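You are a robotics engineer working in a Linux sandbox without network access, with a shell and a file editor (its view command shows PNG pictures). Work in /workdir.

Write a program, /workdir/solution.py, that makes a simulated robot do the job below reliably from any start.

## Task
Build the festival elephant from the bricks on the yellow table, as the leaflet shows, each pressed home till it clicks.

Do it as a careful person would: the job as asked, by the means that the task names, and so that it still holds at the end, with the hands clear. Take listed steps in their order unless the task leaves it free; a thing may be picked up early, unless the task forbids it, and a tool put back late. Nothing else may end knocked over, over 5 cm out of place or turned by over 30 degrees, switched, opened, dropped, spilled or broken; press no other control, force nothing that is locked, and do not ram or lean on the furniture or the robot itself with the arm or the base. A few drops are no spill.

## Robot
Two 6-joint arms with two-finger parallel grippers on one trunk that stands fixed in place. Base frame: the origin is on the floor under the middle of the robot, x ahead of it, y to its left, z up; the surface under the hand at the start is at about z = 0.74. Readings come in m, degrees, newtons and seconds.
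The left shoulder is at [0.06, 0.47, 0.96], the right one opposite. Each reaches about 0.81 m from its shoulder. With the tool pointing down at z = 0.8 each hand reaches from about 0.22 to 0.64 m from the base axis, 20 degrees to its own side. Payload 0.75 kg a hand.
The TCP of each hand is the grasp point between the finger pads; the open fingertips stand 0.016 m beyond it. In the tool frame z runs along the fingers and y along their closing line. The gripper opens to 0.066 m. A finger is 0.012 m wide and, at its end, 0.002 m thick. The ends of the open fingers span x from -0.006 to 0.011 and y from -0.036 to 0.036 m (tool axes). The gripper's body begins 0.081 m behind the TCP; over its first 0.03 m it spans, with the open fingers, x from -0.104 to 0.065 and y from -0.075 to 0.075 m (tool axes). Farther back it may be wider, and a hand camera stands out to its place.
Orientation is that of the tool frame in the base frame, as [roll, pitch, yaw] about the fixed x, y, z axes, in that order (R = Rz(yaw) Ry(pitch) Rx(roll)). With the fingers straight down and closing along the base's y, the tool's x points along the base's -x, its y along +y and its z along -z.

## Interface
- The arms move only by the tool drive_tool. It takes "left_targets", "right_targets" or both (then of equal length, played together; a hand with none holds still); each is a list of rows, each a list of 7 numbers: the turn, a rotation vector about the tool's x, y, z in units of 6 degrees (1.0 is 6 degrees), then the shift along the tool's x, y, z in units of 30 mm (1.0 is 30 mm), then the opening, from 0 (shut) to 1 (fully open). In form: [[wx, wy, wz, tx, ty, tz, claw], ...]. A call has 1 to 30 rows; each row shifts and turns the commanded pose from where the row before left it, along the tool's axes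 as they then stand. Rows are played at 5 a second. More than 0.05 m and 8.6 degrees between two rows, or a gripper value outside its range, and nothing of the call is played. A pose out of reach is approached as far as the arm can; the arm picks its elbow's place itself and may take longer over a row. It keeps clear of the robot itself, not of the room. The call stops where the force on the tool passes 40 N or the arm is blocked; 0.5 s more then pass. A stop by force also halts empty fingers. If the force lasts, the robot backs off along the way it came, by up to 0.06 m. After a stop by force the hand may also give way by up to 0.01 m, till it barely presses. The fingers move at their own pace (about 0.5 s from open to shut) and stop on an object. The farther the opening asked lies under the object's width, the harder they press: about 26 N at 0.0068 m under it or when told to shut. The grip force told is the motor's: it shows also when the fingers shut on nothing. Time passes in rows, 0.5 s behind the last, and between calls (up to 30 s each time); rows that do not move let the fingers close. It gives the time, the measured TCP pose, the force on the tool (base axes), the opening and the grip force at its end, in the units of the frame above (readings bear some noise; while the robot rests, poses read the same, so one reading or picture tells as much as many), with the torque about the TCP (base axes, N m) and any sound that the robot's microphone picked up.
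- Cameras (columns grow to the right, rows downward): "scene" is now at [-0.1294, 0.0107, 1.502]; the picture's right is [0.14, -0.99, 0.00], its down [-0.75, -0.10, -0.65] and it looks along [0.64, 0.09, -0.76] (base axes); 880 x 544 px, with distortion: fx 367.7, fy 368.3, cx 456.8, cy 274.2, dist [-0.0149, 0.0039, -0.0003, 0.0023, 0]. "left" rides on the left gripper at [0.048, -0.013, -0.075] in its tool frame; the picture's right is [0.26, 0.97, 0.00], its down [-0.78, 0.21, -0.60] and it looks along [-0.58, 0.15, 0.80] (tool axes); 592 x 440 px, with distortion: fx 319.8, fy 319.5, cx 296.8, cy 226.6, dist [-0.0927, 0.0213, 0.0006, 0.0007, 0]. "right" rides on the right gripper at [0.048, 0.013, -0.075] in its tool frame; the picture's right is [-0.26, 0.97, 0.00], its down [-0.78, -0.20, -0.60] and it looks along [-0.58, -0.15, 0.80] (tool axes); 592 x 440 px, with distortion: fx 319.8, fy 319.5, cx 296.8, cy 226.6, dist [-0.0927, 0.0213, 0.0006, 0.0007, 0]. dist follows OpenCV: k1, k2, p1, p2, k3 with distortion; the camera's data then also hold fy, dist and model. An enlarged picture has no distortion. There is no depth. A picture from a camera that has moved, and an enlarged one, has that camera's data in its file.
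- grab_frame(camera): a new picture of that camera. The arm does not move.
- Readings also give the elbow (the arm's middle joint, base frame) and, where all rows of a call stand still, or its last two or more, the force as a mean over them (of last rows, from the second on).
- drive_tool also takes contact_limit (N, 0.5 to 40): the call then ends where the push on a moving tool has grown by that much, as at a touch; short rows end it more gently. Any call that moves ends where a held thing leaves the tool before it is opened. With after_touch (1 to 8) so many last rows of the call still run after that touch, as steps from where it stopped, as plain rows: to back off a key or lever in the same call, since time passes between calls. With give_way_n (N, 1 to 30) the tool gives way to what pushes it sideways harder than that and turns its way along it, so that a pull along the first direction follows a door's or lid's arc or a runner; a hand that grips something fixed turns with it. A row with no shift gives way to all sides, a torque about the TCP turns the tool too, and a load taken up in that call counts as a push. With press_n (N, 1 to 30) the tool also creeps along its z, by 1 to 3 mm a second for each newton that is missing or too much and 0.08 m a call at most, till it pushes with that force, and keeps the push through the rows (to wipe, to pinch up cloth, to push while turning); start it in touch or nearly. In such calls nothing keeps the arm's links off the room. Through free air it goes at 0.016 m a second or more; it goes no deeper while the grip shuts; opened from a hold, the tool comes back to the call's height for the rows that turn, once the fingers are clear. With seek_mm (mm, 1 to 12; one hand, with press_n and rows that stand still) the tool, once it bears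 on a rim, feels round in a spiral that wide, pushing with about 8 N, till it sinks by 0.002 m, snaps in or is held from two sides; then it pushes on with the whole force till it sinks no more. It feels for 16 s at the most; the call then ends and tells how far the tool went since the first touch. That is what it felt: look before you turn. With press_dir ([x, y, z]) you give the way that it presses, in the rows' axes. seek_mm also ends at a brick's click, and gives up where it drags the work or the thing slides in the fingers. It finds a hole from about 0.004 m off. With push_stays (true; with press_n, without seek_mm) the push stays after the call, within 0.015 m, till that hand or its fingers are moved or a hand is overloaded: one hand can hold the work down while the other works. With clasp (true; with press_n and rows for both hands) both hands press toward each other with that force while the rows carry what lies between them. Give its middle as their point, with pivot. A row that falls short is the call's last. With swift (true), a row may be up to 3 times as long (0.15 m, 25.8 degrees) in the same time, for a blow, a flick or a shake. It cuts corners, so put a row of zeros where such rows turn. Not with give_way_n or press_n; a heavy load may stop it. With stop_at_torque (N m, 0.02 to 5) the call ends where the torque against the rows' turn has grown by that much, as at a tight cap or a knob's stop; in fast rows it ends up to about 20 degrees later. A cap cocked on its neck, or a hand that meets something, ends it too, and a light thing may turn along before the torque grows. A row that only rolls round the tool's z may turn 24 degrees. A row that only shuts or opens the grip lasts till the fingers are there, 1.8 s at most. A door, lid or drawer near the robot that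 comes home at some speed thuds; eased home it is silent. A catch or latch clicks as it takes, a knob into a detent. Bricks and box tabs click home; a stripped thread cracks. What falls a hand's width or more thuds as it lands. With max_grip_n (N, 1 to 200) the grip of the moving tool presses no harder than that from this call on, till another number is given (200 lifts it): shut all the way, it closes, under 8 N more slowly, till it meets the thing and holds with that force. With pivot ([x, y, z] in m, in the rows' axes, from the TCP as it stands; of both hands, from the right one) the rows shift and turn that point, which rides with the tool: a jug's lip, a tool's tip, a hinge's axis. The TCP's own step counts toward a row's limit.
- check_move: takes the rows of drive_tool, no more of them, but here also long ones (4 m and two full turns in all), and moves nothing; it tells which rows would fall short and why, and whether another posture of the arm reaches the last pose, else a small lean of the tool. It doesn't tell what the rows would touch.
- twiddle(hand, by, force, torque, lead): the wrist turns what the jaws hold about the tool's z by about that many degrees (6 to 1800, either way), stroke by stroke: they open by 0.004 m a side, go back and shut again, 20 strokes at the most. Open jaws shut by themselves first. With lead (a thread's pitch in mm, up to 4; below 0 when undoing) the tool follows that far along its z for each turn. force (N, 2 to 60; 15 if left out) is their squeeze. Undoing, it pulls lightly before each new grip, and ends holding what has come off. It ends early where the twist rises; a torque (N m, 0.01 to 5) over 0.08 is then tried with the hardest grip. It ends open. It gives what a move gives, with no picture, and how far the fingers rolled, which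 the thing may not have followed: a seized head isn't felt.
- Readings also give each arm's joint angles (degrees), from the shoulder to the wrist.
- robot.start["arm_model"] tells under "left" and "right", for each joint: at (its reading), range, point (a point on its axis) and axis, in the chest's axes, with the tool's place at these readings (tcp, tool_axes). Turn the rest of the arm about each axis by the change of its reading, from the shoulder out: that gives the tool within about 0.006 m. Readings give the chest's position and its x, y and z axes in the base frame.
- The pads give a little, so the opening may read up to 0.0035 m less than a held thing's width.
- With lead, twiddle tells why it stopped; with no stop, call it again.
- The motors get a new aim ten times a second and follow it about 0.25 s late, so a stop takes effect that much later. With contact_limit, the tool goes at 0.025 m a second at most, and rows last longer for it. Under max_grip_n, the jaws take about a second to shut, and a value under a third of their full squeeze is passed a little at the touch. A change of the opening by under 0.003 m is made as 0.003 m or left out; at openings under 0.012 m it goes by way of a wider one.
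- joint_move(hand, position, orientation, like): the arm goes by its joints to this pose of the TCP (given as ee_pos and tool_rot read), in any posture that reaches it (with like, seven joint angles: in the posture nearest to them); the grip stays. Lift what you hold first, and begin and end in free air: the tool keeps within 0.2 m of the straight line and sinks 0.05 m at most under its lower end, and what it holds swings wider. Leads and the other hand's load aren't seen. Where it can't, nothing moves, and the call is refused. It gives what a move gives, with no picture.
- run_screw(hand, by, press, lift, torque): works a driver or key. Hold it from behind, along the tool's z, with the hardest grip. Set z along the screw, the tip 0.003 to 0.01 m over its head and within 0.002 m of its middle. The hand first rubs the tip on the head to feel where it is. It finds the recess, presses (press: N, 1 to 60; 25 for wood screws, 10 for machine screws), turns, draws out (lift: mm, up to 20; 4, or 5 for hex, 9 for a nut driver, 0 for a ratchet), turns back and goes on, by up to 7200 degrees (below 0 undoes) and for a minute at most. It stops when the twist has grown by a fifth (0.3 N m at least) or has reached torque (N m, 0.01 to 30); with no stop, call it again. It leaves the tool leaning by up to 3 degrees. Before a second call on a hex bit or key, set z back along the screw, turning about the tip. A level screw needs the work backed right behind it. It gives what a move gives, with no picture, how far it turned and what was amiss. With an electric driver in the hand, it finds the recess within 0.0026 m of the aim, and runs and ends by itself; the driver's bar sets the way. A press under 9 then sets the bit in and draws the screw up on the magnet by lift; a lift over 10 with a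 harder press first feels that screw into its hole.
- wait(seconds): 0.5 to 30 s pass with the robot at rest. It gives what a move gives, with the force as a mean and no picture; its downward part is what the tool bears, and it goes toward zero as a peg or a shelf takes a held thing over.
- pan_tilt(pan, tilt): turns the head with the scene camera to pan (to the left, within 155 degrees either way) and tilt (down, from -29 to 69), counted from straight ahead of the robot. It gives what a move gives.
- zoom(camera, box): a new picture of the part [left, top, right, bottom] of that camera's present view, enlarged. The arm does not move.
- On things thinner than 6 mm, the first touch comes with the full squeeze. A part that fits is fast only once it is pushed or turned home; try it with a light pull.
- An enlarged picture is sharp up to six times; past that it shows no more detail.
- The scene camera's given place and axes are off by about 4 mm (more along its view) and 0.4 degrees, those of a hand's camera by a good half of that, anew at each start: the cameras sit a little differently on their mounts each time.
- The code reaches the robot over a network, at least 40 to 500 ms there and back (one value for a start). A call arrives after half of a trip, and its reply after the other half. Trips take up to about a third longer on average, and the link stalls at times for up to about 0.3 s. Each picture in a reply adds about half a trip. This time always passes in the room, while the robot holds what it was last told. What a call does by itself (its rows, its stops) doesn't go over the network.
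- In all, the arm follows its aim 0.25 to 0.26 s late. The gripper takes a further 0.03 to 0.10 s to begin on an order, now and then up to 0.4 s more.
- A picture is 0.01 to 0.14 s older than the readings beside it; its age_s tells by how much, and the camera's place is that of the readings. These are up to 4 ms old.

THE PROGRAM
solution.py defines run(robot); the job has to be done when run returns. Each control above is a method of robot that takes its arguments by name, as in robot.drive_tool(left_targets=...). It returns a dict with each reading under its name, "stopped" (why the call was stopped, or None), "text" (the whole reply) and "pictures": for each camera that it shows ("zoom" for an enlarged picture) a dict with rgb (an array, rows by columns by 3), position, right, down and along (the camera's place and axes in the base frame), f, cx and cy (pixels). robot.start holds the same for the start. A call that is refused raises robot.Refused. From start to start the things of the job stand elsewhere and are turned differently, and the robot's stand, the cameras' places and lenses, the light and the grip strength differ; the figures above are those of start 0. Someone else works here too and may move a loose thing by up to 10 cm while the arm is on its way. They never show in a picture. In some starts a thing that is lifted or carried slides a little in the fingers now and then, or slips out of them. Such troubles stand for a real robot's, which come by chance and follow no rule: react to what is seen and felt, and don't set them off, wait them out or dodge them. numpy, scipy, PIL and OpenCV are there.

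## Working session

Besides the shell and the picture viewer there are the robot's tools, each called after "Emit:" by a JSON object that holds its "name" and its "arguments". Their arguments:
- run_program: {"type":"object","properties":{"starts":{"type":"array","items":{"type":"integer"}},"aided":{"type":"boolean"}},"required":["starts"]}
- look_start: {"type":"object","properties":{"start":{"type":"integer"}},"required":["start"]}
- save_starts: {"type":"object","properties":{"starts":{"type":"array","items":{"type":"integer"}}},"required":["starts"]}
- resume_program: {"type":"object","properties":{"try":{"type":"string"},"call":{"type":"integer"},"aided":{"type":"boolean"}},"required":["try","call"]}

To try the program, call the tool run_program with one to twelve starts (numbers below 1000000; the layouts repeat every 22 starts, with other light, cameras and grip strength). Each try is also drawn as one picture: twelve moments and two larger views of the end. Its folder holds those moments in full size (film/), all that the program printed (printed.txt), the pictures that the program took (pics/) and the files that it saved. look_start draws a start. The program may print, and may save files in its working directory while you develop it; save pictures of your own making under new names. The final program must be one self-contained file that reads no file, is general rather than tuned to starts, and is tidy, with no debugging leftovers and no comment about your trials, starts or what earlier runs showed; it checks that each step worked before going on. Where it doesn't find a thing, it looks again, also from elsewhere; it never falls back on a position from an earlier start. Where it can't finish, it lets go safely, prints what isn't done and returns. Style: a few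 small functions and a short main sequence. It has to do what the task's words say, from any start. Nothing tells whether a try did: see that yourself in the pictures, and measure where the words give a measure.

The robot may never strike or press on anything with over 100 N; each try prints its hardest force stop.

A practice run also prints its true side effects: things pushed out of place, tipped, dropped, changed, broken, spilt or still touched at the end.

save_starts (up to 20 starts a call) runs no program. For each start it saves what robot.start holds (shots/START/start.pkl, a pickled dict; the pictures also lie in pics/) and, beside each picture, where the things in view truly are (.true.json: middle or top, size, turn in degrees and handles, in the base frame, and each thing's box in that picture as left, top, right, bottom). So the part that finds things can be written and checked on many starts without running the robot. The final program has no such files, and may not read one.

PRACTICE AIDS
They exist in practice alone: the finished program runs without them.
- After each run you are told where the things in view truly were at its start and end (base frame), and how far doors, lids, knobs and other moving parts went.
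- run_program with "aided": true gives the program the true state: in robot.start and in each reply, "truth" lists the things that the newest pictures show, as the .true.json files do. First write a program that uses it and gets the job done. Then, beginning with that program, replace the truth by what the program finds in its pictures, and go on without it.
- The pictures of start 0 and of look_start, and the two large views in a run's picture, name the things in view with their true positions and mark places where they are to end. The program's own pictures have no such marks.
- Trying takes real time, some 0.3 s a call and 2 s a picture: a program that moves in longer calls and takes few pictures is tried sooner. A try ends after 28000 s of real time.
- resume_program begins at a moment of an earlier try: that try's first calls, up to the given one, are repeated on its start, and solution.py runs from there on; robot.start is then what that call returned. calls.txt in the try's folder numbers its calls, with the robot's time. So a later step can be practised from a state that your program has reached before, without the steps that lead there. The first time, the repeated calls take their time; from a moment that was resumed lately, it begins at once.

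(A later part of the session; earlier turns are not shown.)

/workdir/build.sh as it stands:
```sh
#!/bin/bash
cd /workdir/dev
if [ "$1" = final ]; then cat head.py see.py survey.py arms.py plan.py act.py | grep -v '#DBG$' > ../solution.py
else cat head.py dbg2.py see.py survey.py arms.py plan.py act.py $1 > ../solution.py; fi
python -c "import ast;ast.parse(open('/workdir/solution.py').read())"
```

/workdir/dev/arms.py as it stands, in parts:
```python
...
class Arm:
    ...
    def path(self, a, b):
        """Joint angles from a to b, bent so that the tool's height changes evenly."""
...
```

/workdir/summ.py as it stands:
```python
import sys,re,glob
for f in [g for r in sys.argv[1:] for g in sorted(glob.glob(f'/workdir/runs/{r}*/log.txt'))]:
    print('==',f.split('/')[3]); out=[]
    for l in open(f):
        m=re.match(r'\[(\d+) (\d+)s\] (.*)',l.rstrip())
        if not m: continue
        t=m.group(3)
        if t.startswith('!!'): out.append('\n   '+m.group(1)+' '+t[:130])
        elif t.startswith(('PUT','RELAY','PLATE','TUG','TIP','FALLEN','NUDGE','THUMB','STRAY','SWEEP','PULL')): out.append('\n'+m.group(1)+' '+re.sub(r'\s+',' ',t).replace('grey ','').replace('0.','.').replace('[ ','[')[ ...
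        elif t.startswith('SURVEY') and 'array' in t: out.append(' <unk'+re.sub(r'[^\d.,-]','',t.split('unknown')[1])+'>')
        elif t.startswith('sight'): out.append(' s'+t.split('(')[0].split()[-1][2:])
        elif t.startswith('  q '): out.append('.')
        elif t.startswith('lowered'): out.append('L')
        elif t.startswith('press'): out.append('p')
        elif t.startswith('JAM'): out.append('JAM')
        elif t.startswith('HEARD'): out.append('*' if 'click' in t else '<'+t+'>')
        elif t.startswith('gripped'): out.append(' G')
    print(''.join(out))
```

Emit:
{"name": "run_program", "arguments": {"starts": [440,441,442,443,444,445,446,447,448,449,450,451]}}

```text
start 440: the program ran to its end; ended at 806 s after 784 calls; force stops 0; side effects: none; picture: runs/053_start440/film.png
truly, at the start (base frame, m): green base plate middle [0.514, 0.044, 0.745], turned -89.0 degrees; grey two-by-two brick middle [0.623, 0.08, 0.752], turned -113.0 degrees; grey two-by-two brick middle [0.586, -0.113, 0.752], turned -100.0 degrees; grey two-by-six brick middle [0.628, 0.362, 0.752], turned 173.0 degrees; grey two-by-two sloped brick middle [0.605, 0.148, 0.752], turned -82.0 degrees; grey one-by-two brick middle [0.292, 0.201, 0.752], turned 121.0 degrees; red two-by-four brick middle [0.478, -0.149, 0.752], turned 122.0 degrees; grey two-by-four brick middle [0.468, -0.078, 0.752], turned -179.0 degrees; pink two-by-four brick middle [0.371, -0.058, 0.752], turned 122.0 degrees; grey two-by-two sloped brick middle [0.424, 0.414, 0.752], turned -21.0 degrees; blue two-by-two brick middle [0.394, 0.14, 0.752], turned 96.0 degrees; orange round brick middle [0.534, 0.21, 0.752], turned -37.0 degrees
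truly, at the end (base frame, m): green base plate middle [0.399, 0.186, 0.745], turned -91.0 degrees; grey two-by-two brick middle [0.398, 0.138, 0.758], turned 179.0 degrees; grey two-by-two brick middle [0.399, 0.202, 0.758], turned -91.0 degrees; grey two-by-six brick middle [0.398, 0.17, 0.777], turned 89.0 degrees; grey two-by-two sloped brick middle [0.399, 0.234, 0.816], turned 89.0 degrees; grey one-by-two brick middle [0.399, 0.242, 0.777], turned -1.0 degrees; red two-by-four brick middle [0.398, 0.154, 0.797], turned -91.0 degrees; grey two-by-four brick middle [0.399, 0.218, 0.797], turned 89.0 degrees; pink two-by-four brick middle [0.399, 0.202, 0.816], turned 179.0 degrees; grey two-by-two sloped brick middle [0.399, 0.25, 0.758], turned 89.0 degrees; blue two-by-two brick middle [0.398, 0.154, 0.816], turned -1.0 degrees; orange round brick middle [0.398, 0.154, 0.835], turned 179.0 degrees
Looking again: a thing seems to have moved
Looking again: a thing seems to have moved
Looking again: the grey 2x4 is not where it was seen
The elephant is built.

start 441: the program ran to its end; ended at 1305 s after 854 calls; force stops 0; side effects: none; picture: runs/053_start441/film.png
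truly, at the start (base frame, m): green base plate middle [0.501, -0.263, 0.745], turned -92.0 degrees; grey two-by-two brick middle [0.385, -0.093, 0.752], turned -126.0 degrees; grey two-by-two brick middle [0.394, -0.174, 0.752], turned -75.0 degrees; grey two-by-six brick middle [0.405, 0.195, 0.752], turned -104.0 degrees; grey two-by-two sloped brick middle [0.553, -0.109, 0.752], turned -134.0 degrees; grey one-by-two brick middle [0.475, -0.098, 0.752], turned -79.0 degrees; red two-by-four brick middle [0.638, -0.217, 0.752], turned -23.0 degrees; grey two-by-four brick middle [0.329, -0.171, 0.752], turned 98.0 degrees; pink two-by-four brick middle [0.627, -0.545, 0.752], turned -51.0 degrees; grey two-by-two sloped brick middle [0.419, 0.009, 0.752], turned -98.0 degrees; blue two-by-two brick middle [0.476, 0.056, 0.752], turned 91.0 degrees; orange round brick middle [0.563, -0.408, 0.752], turned 70.0 degrees
truly, at the end (base frame, m): green base plate middle [0.498, -0.268, 0.745], turned -92.0 degrees; grey two-by-two brick middle [0.496, -0.316, 0.758], turned -92.0 degrees; grey two-by-two brick middle [0.498, -0.252, 0.758], turned -2.0 degrees; grey two-by-six brick middle [0.497, -0.284, 0.777], turned -92.0 degrees; grey two-by-two sloped brick middle [0.553, -0.109, 0.752], turned -134.0 degrees; grey one-by-two brick middle [0.499, -0.225, 0.776], turned -2.0 degrees; red two-by-four brick middle [0.638, -0.217, 0.752], turned -23.0 degrees; grey two-by-four brick middle [0.329, -0.171, 0.752], turned 98.0 degrees; pink two-by-four brick middle [0.627, -0.545, 0.752], turned -51.0 degrees; grey two-by-two sloped brick middle [0.5, -0.204, 0.758], turned 88.0 degrees; blue two-by-two brick middle [0.476, 0.056, 0.752], turned 91.0 degrees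; orange round brick middle [0.563, -0.408, 0.752], turned 70.0 degrees
Looking again: the grey 1x2 is not where it was seen
Looking again: the grey 1x2 is not on its seat
Looking again: the grey 1x2 has slid too far in the fingers
Looking again: the grey 1x2 is not on its seat
Looking again: the grey 1x2 cannot be made out in the fingers
Looking again: the grey 1x2 cannot be made out in the fingers
Looking again: the grey 1x2 is not on its seat
Looking again: the grey 1x2 is not on its seat
Looking again: the grey 1x2 cannot be made out in the fingers
Looking again: the grey 1x2 is not on its seat
Looking again: the grey 1x2 cannot be made out in the fingers
Looking again: the grey 1x2 is not to be seen
Looking again: the grey 1x2 is not to be seen
Looking again: the grey 1x2 is not to be seen
Not done: the grey 1x2 is not on; the red 2x4 is not on; the grey 2x4 is not on; the pink 2x4 is not on; the grey slope is not on; the blue 2x2 is not on; the orange round is not on

start 442: the program ran to its end; ended at 731 s after 813 calls; force stops 0; side effects: none; picture: runs/053_start442/film.png
truly, at the start (base frame, m): green base plate middle [0.439, -0.247, 0.745], turned -105.0 degrees; grey two-by-two brick middle [0.599, 0.141, 0.752], turned 63.0 degrees; grey two-by-two brick middle [0.577, -0.164, 0.752], turned -54.0 degrees; grey two-by-six brick middle [0.474, 0.311, 0.752], turned 111.0 degrees; grey two-by-two sloped brick middle [0.569, 0.246, 0.752], turned -70.0 degrees; grey one-by-two brick middle [0.359, 0.422, 0.752], turned -140.0 degrees; red two-by-four brick middle [0.497, -0.056, 0.752], turned -106.0 degrees; grey two-by-four brick middle [0.474, 0.073, 0.752], turned -173.0 degrees; pink two-by-four brick middle [0.347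, 0.184, 0.752], turned -22.0 degrees; grey two-by-two sloped brick middle [0.389, 0.022, 0.752], turned -11.0 degrees; blue two-by-two brick middle [0.624, 0.255, 0.752], turned 79.0 degrees; orange round brick middle [0.548, 0.055, 0.752], turned -28.0 degrees
truly, at the end (base frame, m): green base plate middle [0.434, -0.254, 0.745], turned -106.0 degrees; grey two-by-two brick middle [0.438, -0.239, 0.758], turned 74.0 degrees; grey two-by-two brick middle [0.421, -0.3, 0.758], turned -16.0 degrees; grey two-by-six brick middle [0.429, -0.269, 0.777], turned 74.0 degrees; grey two-by-two sloped brick middle [0.447, -0.208, 0.816], turned 74.0 degrees; grey one-by-two brick middle [0.449, -0.2, 0.777], turned 164.0 degrees; red two-by-four brick middle [0.425, -0.285, 0.797], turned -106.0 degrees; grey two-by-four brick middle [0.442, -0.223, 0.797], turned 74.0 degrees; pink two-by-four brick middle [0.438, -0.239, 0.816], turned 164.0 degrees; grey two-by-two sloped brick middle [0.451, -0.192, 0.758], turned 74.0 degrees; blue two-by-two brick middle [0.425, -0.285, 0.816], turned 74.0 degrees; orange round brick middle [0.425, -0.285, 0.835], turned -16.0 degrees
The elephant is built.

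start 443: the program ran to its end; ended at 902 s after 783 calls; force stops 0; side effects: none; picture: runs/053_start443/film.png
truly, at the start (base frame, m): green base plate middle [0.302, 0.004, 0.745], turned -70.0 degrees; grey two-by-two brick middle [0.426, -0.138, 0.752], turned 115.0 degrees; grey two-by-two brick middle [0.564, -0.106, 0.752], turned 23.0 degrees; grey two-by-six brick middle [0.582, 0.099, 0.752], turned 60.0 degrees; grey two-by-two sloped brick middle [0.66, 0.1, 0.752], turned -162.0 degrees; grey one-by-two brick middle [0.396, 0.183, 0.752], turned 121.0 degrees; red two-by-four brick middle [0.469, -0.289, 0.752], turned 91.0 degrees; grey two-by-four brick middle [0.482, -0.132, 0.752], turned 82.0 degrees; pink two-by-four brick middle [0.287, -0.3, 0.752], turned -23.0 degrees; grey two-by-two sloped brick middle [0.485, 0.195, 0.752], turned 53.0 degrees; blue two-by-two brick middle [0.59, 0.306, 0.752], turned 21.0 degrees; orange round brick middle [0.547, 0.005, 0.752], turned 77.0 degrees
truly, at the end (base frame, m): green base plate middle [0.392, 0.188, 0.745], turned -70.0 degrees; grey two-by-two brick middle [0.408, 0.144, 0.758], turned 110.0 degrees; grey two-by-two brick middle [0.386, 0.203, 0.758], turned 20.0 degrees; grey two-by-six brick middle [0.397, 0.174, 0.777], turned 110.0 degrees; grey two-by-two sloped brick middle [0.375, 0.233, 0.816], turned 110.0 degrees; grey one-by-two brick middle [0.372, 0.241, 0.777], turned 20.0 degrees; red two-by-four brick middle [0.403, 0.159, 0.797], turned 110.0 degrees; grey two-by-four brick middle [0.38, 0.219, 0.797], turned 110.0 degrees; pink two-by-four brick middle [0.386, 0.204, 0.816], turned -160.0 degrees; grey two-by-two sloped brick middle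 [0.369, 0.248, 0.758], turned 110.0 degrees; blue two-by-two brick middle [0.403, 0.159, 0.816], turned -70.0 degrees; orange round brick middle [0.403, 0.159, 0.835], turned 21.0 degrees
The elephant is built.

start 444: the program ran to its end; ended at 871 s after 841 calls; force stops 2, the hardest at 50 N; side effects: none; picture: runs/053_start444/film.png
truly, at the start (base frame, m): green base plate middle [0.39, 0.274, 0.745], turned -79.0 degrees; grey two-by-two brick middle [0.592, 0.406, 0.752], turned -24.0 degrees; grey two-by-two brick middle [0.643, -0.058, 0.752], turned -68.0 degrees; grey two-by-six brick middle [0.609, 0.106, 0.752], turned 8.0 degrees; grey two-by-two sloped brick middle [0.513, 0.185, 0.752], turned 12.0 degrees; grey one-by-two brick middle [0.319, 0.417, 0.752], turned 169.0 degrees; red two-by-four brick middle [0.513, -0.08, 0.752], turned -154.0 degrees; grey two-by-four brick middle [0.427, 0.012, 0.752], turned -82.0 degrees; pink two-by-four brick middle [0.487, 0.125, 0.752], turned 9.0 degrees; grey two-by-two sloped brick middle [0.553, 0.326, 0.752], turned 110.0 degrees; blue two-by-two brick middle [0.542, 0.254, 0.752], turned -47.0 degrees; orange round brick middle [0.212, -0.001, 0.752], turned -170.0 degrees
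truly, at the end (base frame, m): green base plate middle [0.383, 0.277, 0.745], turned -81.0 degrees; grey two-by-two brick middle [0.39, 0.229, 0.758], turned -81.0 degrees; grey two-by-two brick middle [0.38, 0.293, 0.758], turned -81.0 degrees; grey two-by-six brick middle [0.385, 0.261, 0.777], turned -81.0 degrees; grey two-by-two sloped brick middle [0.375, 0.324, 0.816], turned 99.0 degrees; grey one-by-two brick middle [0.374, 0.332, 0.777], turned 9.0 degrees; red two-by-four brick middle [0.388, 0.245, 0.797], turned -81.0 degrees; grey two-by-four brick middle [0.378, 0.308, 0.797], turned -81.0 degrees; pink two-by-four brick middle [0.38, 0.293, 0.816], turned 9.0 degrees; grey two-by-two sloped brick middle [0.373, 0.34, 0.758], turned 99.0 degrees; blue two-by-two brick middle [0.388, 0.245, 0.816], turned -81.0 degrees; orange round brick middle [0.388, 0.245, 0.835], turned -81.0 degrees
Looking again: the grey 2x2 is not where it was seen
Looking again: the left hand was stopped: stopped (left hand): the force on the tool passed its limit at 50 N (the readings are from after the stop); the commanded pose is now the measured one
Looking again: the left hand was stopped: stopped (left hand): the force on the tool passed its limit at 43 N (the readings are from after the stop); the commanded pose is now the measured one
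Looking again: the grey 2x4 is not on its seat
The elephant is built.

start 445: the program ran to its end; ended at 850 s after 767 calls; force stops 0; side effects: none; picture: runs/053_start445/film.png
truly, at the start (base frame, m): green base plate middle [0.357, 0.001, 0.745], turned -152.0 degrees; grey two-by-two brick middle [0.631, 0.225, 0.752], turned -145.0 degrees; grey two-by-two brick middle [0.493, -0.287, 0.752], turned 146.0 degrees; grey two-by-six brick middle [0.534, -0.077, 0.752], turned -100.0 degrees; grey two-by-two sloped brick middle [0.323, 0.247, 0.752], turned 49.0 degrees; grey one-by-two brick middle [0.514, 0.239, 0.752], turned 69.0 degrees; red two-by-four brick middle [0.438, -0.212, 0.752], turned 92.0 degrees; grey two-by-four brick middle [0.299, -0.183, 0.752], turned 170.0 degrees; pink two-by-four brick middle [0.64, -0.109, 0.752], turned -117.0 degrees; grey two-by-two sloped brick middle [0.563, 0.22, 0.752], turned -108.0 degrees; blue two-by-two brick middle [0.501, 0.084, 0.752], turned -22.0 degrees; orange round brick middle [0.555, -0.242, 0.752], turned -139.0 degrees
truly, at the end (base frame, m): green base plate middle [0.358, 0.206, 0.745], turned -152.0 degrees; grey two-by-two brick middle [0.316, 0.183, 0.758], turned -62.0 degrees; grey two-by-six brick middle [0.344, 0.198, 0.777], turned 28.0 degrees; red two-by-four brick middle [0.33, 0.191, 0.797], turned -152.0 degrees; pink two-by-four brick middle [0.373, 0.213, 0.816], turned -62.0 degrees; grey two-by-two sloped brick middle [0.401, 0.228, 0.816], turned 28.0 degrees; blue two-by-two brick middle [0.33, 0.191, 0.816], turned 28.0 degrees; orange round brick middle [0.33, 0.191, 0.835], turned -62.0 degrees
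Looking again: the red 2x4 is not where it was seen
The elephant is built.

start 446: the program ran to its end; ended at 747 s after 812 calls; force stops 0; side effects: none; picture: runs/053_start446/film.png
truly, at the start (base frame, m): green base plate middle [0.492, 0.07, 0.745], turned -167.0 degrees; grey two-by-two brick middle [0.487, 0.215, 0.752], turned -91.0 degrees; grey two-by-two brick middle [0.502, -0.122, 0.752], turned -159.0 degrees; grey two-by-six brick middle [0.633, 0.286, 0.752], turned -130.0 degrees; grey two-by-two sloped brick middle [0.675, 0.142, 0.752], turned -74.0 degrees; grey one-by-two brick middle [0.256, 0.178, 0.752], turned 8.0 degrees; red two-by-four brick middle [0.51, -0.218, 0.752], turned -109.0 degrees; grey two-by-four brick middle [0.669, -0.242, 0.752], turned 59.0 degrees; pink two-by-four brick middle [0.408, -0.255, 0.752], turned -104.0 degrees; grey two-by-two sloped brick middle [0.511, -0.046, 0.752], turned 163.0 degrees; blue two-by-two brick middle [0.315, -0.007, 0.752], turned 85.0 degrees; orange round brick middle [0.424, -0.117, 0.752], turned -173.0 degrees
truly, at the end (base frame, m): green base plate middle [0.416, 0.188, 0.745], turned -167.0 degrees; grey two-by-two brick middle [0.37, 0.177, 0.758], turned -77.0 degrees; grey two-by-six brick middle [0.401, 0.184, 0.777], turned -167.0 degrees; grey two-by-two sloped brick middle [0.463, 0.199, 0.816], turned 13.0 degrees; red two-by-four brick middle [0.385, 0.181, 0.797], turned 13.0 degrees; pink two-by-four brick middle [0.432, 0.192, 0.816], turned -77.0 degrees; blue two-by-two brick middle [0.385, 0.181, 0.816], turned -167.0 degrees; orange round brick middle [0.385, 0.181, 0.835], turned -77.0 degrees
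The elephant is built.

start 447: the program ran to its end; ended at 837 s after 858 calls; force stops 0; side effects: none; picture: runs/053_start447/film.png
truly, at the start (base frame, m): green base plate middle [0.485, -0.016, 0.745], turned -67.0 degrees; grey two-by-two brick middle [0.485, 0.11, 0.752], turned 175.0 degrees; grey two-by-two brick middle [0.41, -0.226, 0.752], turned -42.0 degrees; grey two-by-six brick middle [0.619, 0.281, 0.752], turned 151.0 degrees; grey two-by-two sloped brick middle [0.462, 0.428, 0.752], turned -180.0 degrees; grey one-by-two brick middle [0.465, 0.324, 0.752], turned -174.0 degrees; red two-by-four brick middle [0.338, 0.034, 0.752], turned -158.0 degrees; grey two-by-four brick middle [0.659, -0.088, 0.752], turned 174.0 degrees; pink two-by-four brick middle [0.353, 0.142, 0.752], turned 70.0 degrees; grey two-by-two sloped brick middle [0.643, 0.126, 0.752], turned 71.0 degrees; blue two-by-two brick middle [0.323, 0.29, 0.752], turned 6.0 degrees; orange round brick middle [0.543, -0.2, 0.752], turned 171.0 degrees
truly, at the end (base frame, m): green base plate middle [0.399, 0.186, 0.745], turned -66.0 degrees; grey two-by-two brick middle [0.418, 0.142, 0.758], turned -156.0 degrees; grey two-by-two brick middle [0.392, 0.201, 0.758], turned -156.0 degrees; grey two-by-six brick middle [0.405, 0.171, 0.777], turned 114.0 degrees; grey two-by-two sloped brick middle [0.373, 0.244, 0.758], turned 114.0 degrees; grey one-by-two brick middle [0.376, 0.237, 0.777], turned -156.0 degrees; red two-by-four brick middle [0.412, 0.157, 0.797], turned 114.0 degrees; grey two-by-four brick middle [0.386, 0.215, 0.797], turned -66.0 degrees; pink two-by-four brick middle [0.392, 0.201, 0.816], turned -156.0 degrees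; grey two-by-two sloped brick middle [0.379, 0.23, 0.816], turned 114.0 degrees; blue two-by-two brick middle [0.412, 0.157, 0.816], turned -66.0 degrees; orange round brick middle [0.412, 0.157, 0.835], turned -156.0 degrees
Looking again: the blue 2x2 is not where it was seen
Looking again: a thing seems to have moved
The elephant is built.

start 448: the program ran to its end; ended at 966 s after 778 calls; force stops 0; side effects: none; picture: runs/053_start448/film.png
truly, at the start (base frame, m): green base plate middle [0.481, 0.042, 0.745], turned 0.0 degrees; grey two-by-two brick middle [0.542, 0.472, 0.752], turned -136.0 degrees; grey two-by-two brick middle [0.563, -0.171, 0.752], turned 72.0 degrees; grey two-by-six brick middle [0.415, 0.319, 0.752], turned -123.0 degrees; grey two-by-two sloped brick middle [0.467, 0.172, 0.752], turned 115.0 degrees; grey one-by-two brick middle [0.558, 0.241, 0.752], turned -103.0 degrees; red two-by-four brick middle [0.389, -0.313, 0.752], turned -56.0 degrees; grey two-by-four brick middle [0.321, -0.152, 0.752], turned -19.0 degrees; pink two-by-four brick middle [0.448, -0.149, 0.752], turned -164.0 degrees; grey two-by-two sloped brick middle [0.535, 0.15, 0.752], turned 148.0 degrees; blue two-by-two brick middle [0.288, 0.24, 0.752], turned -34.0 degrees; orange round brick middle [0.622, -0.067, 0.752], turned -10.0 degrees
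truly, at the end (base frame, m): green base plate middle [0.406, 0.199, 0.745], turned 0.0 degrees; grey two-by-two brick middle [0.389, 0.199, 0.758], turned 90.0 degrees; grey two-by-six brick middle [0.421, 0.199, 0.777], turned -180.0 degrees; grey two-by-two sloped brick middle [0.342, 0.199, 0.758], turned -180.0 degrees; grey one-by-two brick middle [0.35, 0.199, 0.777], turned -90.0 degrees; red two-by-four brick middle [0.437, 0.199, 0.797], turned 0.0 degrees; grey two-by-four brick middle [0.373, 0.199, 0.797], turned 0.0 degrees; pink two-by-four brick middle [0.389, 0.199, 0.816], turned 90.0 degrees; grey two-by-two sloped brick middle [0.358, 0.199, 0.816], turned 180.0 degrees; blue two-by-two brick middle [0.437, 0.199, 0.816], turned 0.0 degrees; orange round brick middle [0.437, 0.199, 0.835], turned 90.0 degrees
The elephant is built.

start 449: the program ran to its end; ended at 875 s after 695 calls; force stops 0; side effects: none; picture: runs/053_start449/film.png
truly, at the start (base frame, m): green base plate middle [0.647, 0.199, 0.745], turned 84.0 degrees; grey two-by-two brick middle [0.521, 0.191, 0.752], turned 70.0 degrees; grey two-by-two brick middle [0.569, -0.226, 0.752], turned 156.0 degrees; grey two-by-six brick middle [0.305, 0.273, 0.752], turned 20.0 degrees; grey two-by-two sloped brick middle [0.414, 0.318, 0.752], turned 172.0 degrees; grey one-by-two brick middle [0.398, 0.266, 0.752], turned 85.0 degrees; red two-by-four brick middle [0.495, -0.218, 0.752], turned 10.0 degrees; grey two-by-four brick middle [0.426, 0.063, 0.752], turned 65.0 degrees; pink two-by-four brick middle [0.451, 0.189, 0.752], turned -71.0 degrees; grey two-by-two sloped brick middle [0.582, -0.03, 0.752], turned -159.0 degrees; blue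 two-by-two brick middle [0.688, 0.44, 0.752], turned -162.0 degrees; orange round brick middle [0.415, -0.054, 0.752], turned -133.0 degrees
truly, at the end (base frame, m): green base plate middle [0.502, 0.353, 0.745], turned 86.0 degrees; grey two-by-two brick middle [0.499, 0.306, 0.758], turned -4.0 degrees; grey two-by-two brick middle [0.503, 0.369, 0.758], turned 176.0 degrees; grey two-by-six brick middle [0.501, 0.338, 0.777], turned -94.0 degrees; grey two-by-two sloped brick middle [0.506, 0.417, 0.758], turned 86.0 degrees; grey one-by-two brick middle [0.506, 0.409, 0.777], turned -4.0 degrees; red two-by-four brick middle [0.5, 0.322, 0.797], turned 86.0 degrees; grey two-by-four brick middle [0.504, 0.385, 0.797], turned 86.0 degrees; pink two-by-four brick middle [0.503, 0.37, 0.816], turned -4.0 degrees; grey two-by-two sloped brick middle [0.505, 0.401, 0.816], turned 86.0 degrees; blue two-by-two brick middle [0.5, 0.322, 0.816], turned 86.0 degrees; orange round brick middle [0.5, 0.322, 0.835], turned 176.0 degrees
The elephant is built.

start 450: the program ran to its end; ended at 890 s after 869 calls; force stops 0; side effects: none; picture: runs/053_start450/film.png
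truly, at the start (base frame, m): green base plate middle [0.524, -0.123, 0.745], turned 98.0 degrees; grey two-by-two brick middle [0.633, -0.072, 0.752], turned -4.0 degrees; grey two-by-two brick middle [0.451, -0.341, 0.752], turned -136.0 degrees; grey two-by-six brick middle [0.46, 0.223, 0.752], turned 35.0 degrees; grey two-by-two sloped brick middle [0.522, 0.122, 0.752], turned 116.0 degrees; grey one-by-two brick middle [0.586, 0.321, 0.752], turned -99.0 degrees; red two-by-four brick middle [0.611, -0.288, 0.752], turned 3.0 degrees; grey two-by-four brick middle [0.388, -0.113, 0.752], turned 88.0 degrees; pink two-by-four brick middle [0.341, -0.216, 0.752], turned -28.0 degrees; grey two-by-two sloped brick middle [0.494, 0.301, 0.752], turned 69.0 degrees; blue two-by-two brick middle [0.663, 0.093, 0.752], turned 116.0 degrees; orange round brick middle [0.718, -0.201, 0.752], turned -88.0 degrees
truly, at the end (base frame, m): green base plate middle [0.459, -0.277, 0.745], turned 96.0 degrees; grey two-by-two brick middle [0.457, -0.261, 0.758], turned 96.0 degrees; grey two-by-two brick middle [0.463, -0.325, 0.758], turned -84.0 degrees; grey two-by-six brick middle [0.46, -0.293, 0.777], turned -84.0 degrees; grey two-by-two sloped brick middle [0.452, -0.214, 0.758], turned 96.0 degrees; grey one-by-two brick middle [0.453, -0.222, 0.777], turned -175.0 degrees; red two-by-four brick middle [0.462, -0.309, 0.797], turned 96.0 degrees; grey two-by-four brick middle [0.455, -0.245, 0.797], turned 96.0 degrees; pink two-by-four brick middle [0.457, -0.261, 0.816], turned 6.0 degrees; grey two-by-two sloped brick middle [0.453, -0.23, 0.816], turned 96.0 degrees; blue two-by-two brick middle [0.461, -0.309, 0.816], turned -174.0 degrees; orange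 round brick middle [0.461, -0.309, 0.835], turned 6.0 degrees
Looking again: a thing seems to have moved
The elephant is built.

start 451: the program ran to its end; ended at 862 s after 877 calls; force stops 0; side effects: none; picture: runs/053_start451/film.png
truly, at the start (base frame, m): green base plate middle [0.354, 0.065, 0.745], turned -67.0 degrees; grey two-by-two brick middle [0.637, 0.125, 0.752], turned -129.0 degrees; grey two-by-two brick middle [0.568, -0.179, 0.752], turned 100.0 degrees; grey two-by-six brick middle [0.39, 0.431, 0.752], turned -27.0 degrees; grey two-by-two sloped brick middle [0.486, 0.056, 0.752], turned 98.0 degrees; grey one-by-two brick middle [0.5, 0.222, 0.752], turned -15.0 degrees; red two-by-four brick middle [0.492, -0.091, 0.752], turned 143.0 degrees; grey two-by-four brick middle [0.573, 0.009, 0.752], turned 38.0 degrees; pink two-by-four brick middle [0.219, -0.08, 0.752], turned 94.0 degrees; grey two-by-two sloped brick middle [0.418, 0.198, 0.752], turned -27.0 degrees; blue two-by-two brick middle [0.438, 0.272, 0.752], turned -1.0 degrees; orange round brick middle [0.519, 0.128, 0.752], turned 68.0 degrees
truly, at the end (base frame, m): green base plate middle [0.378, 0.2, 0.745], turned -71.0 degrees; grey two-by-two brick middle [0.393, 0.155, 0.758], turned -161.0 degrees; grey two-by-two brick middle [0.373, 0.215, 0.758], turned 19.0 degrees; grey two-by-six brick middle [0.383, 0.185, 0.777], turned -71.0 degrees; grey two-by-two sloped brick middle [0.363, 0.246, 0.816], turned 109.0 degrees; grey one-by-two brick middle [0.36, 0.253, 0.777], turned 19.0 degrees; red two-by-four brick middle [0.388, 0.17, 0.797], turned -71.0 degrees; grey two-by-four brick middle [0.368, 0.231, 0.797],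 turned 109.0 degrees; pink two-by-four brick middle [0.373, 0.215, 0.816], turned -161.0 degrees; grey two-by-two sloped brick middle [0.358, 0.261, 0.758], turned 109.0 degrees; blue two-by-two brick middle [0.388, 0.17, 0.816], turned 19.0 degrees; orange round brick middle [0.388, 0.17, 0.835], turned 19.0 degrees
Looking again: a thing seems to have moved
Looking again: a thing seems to have moved
Looking again: the left hand was stopped: stopped in row 6 (left hand): the held thing left the tool; the commanded pose is now the measured one
The elephant is built.
```

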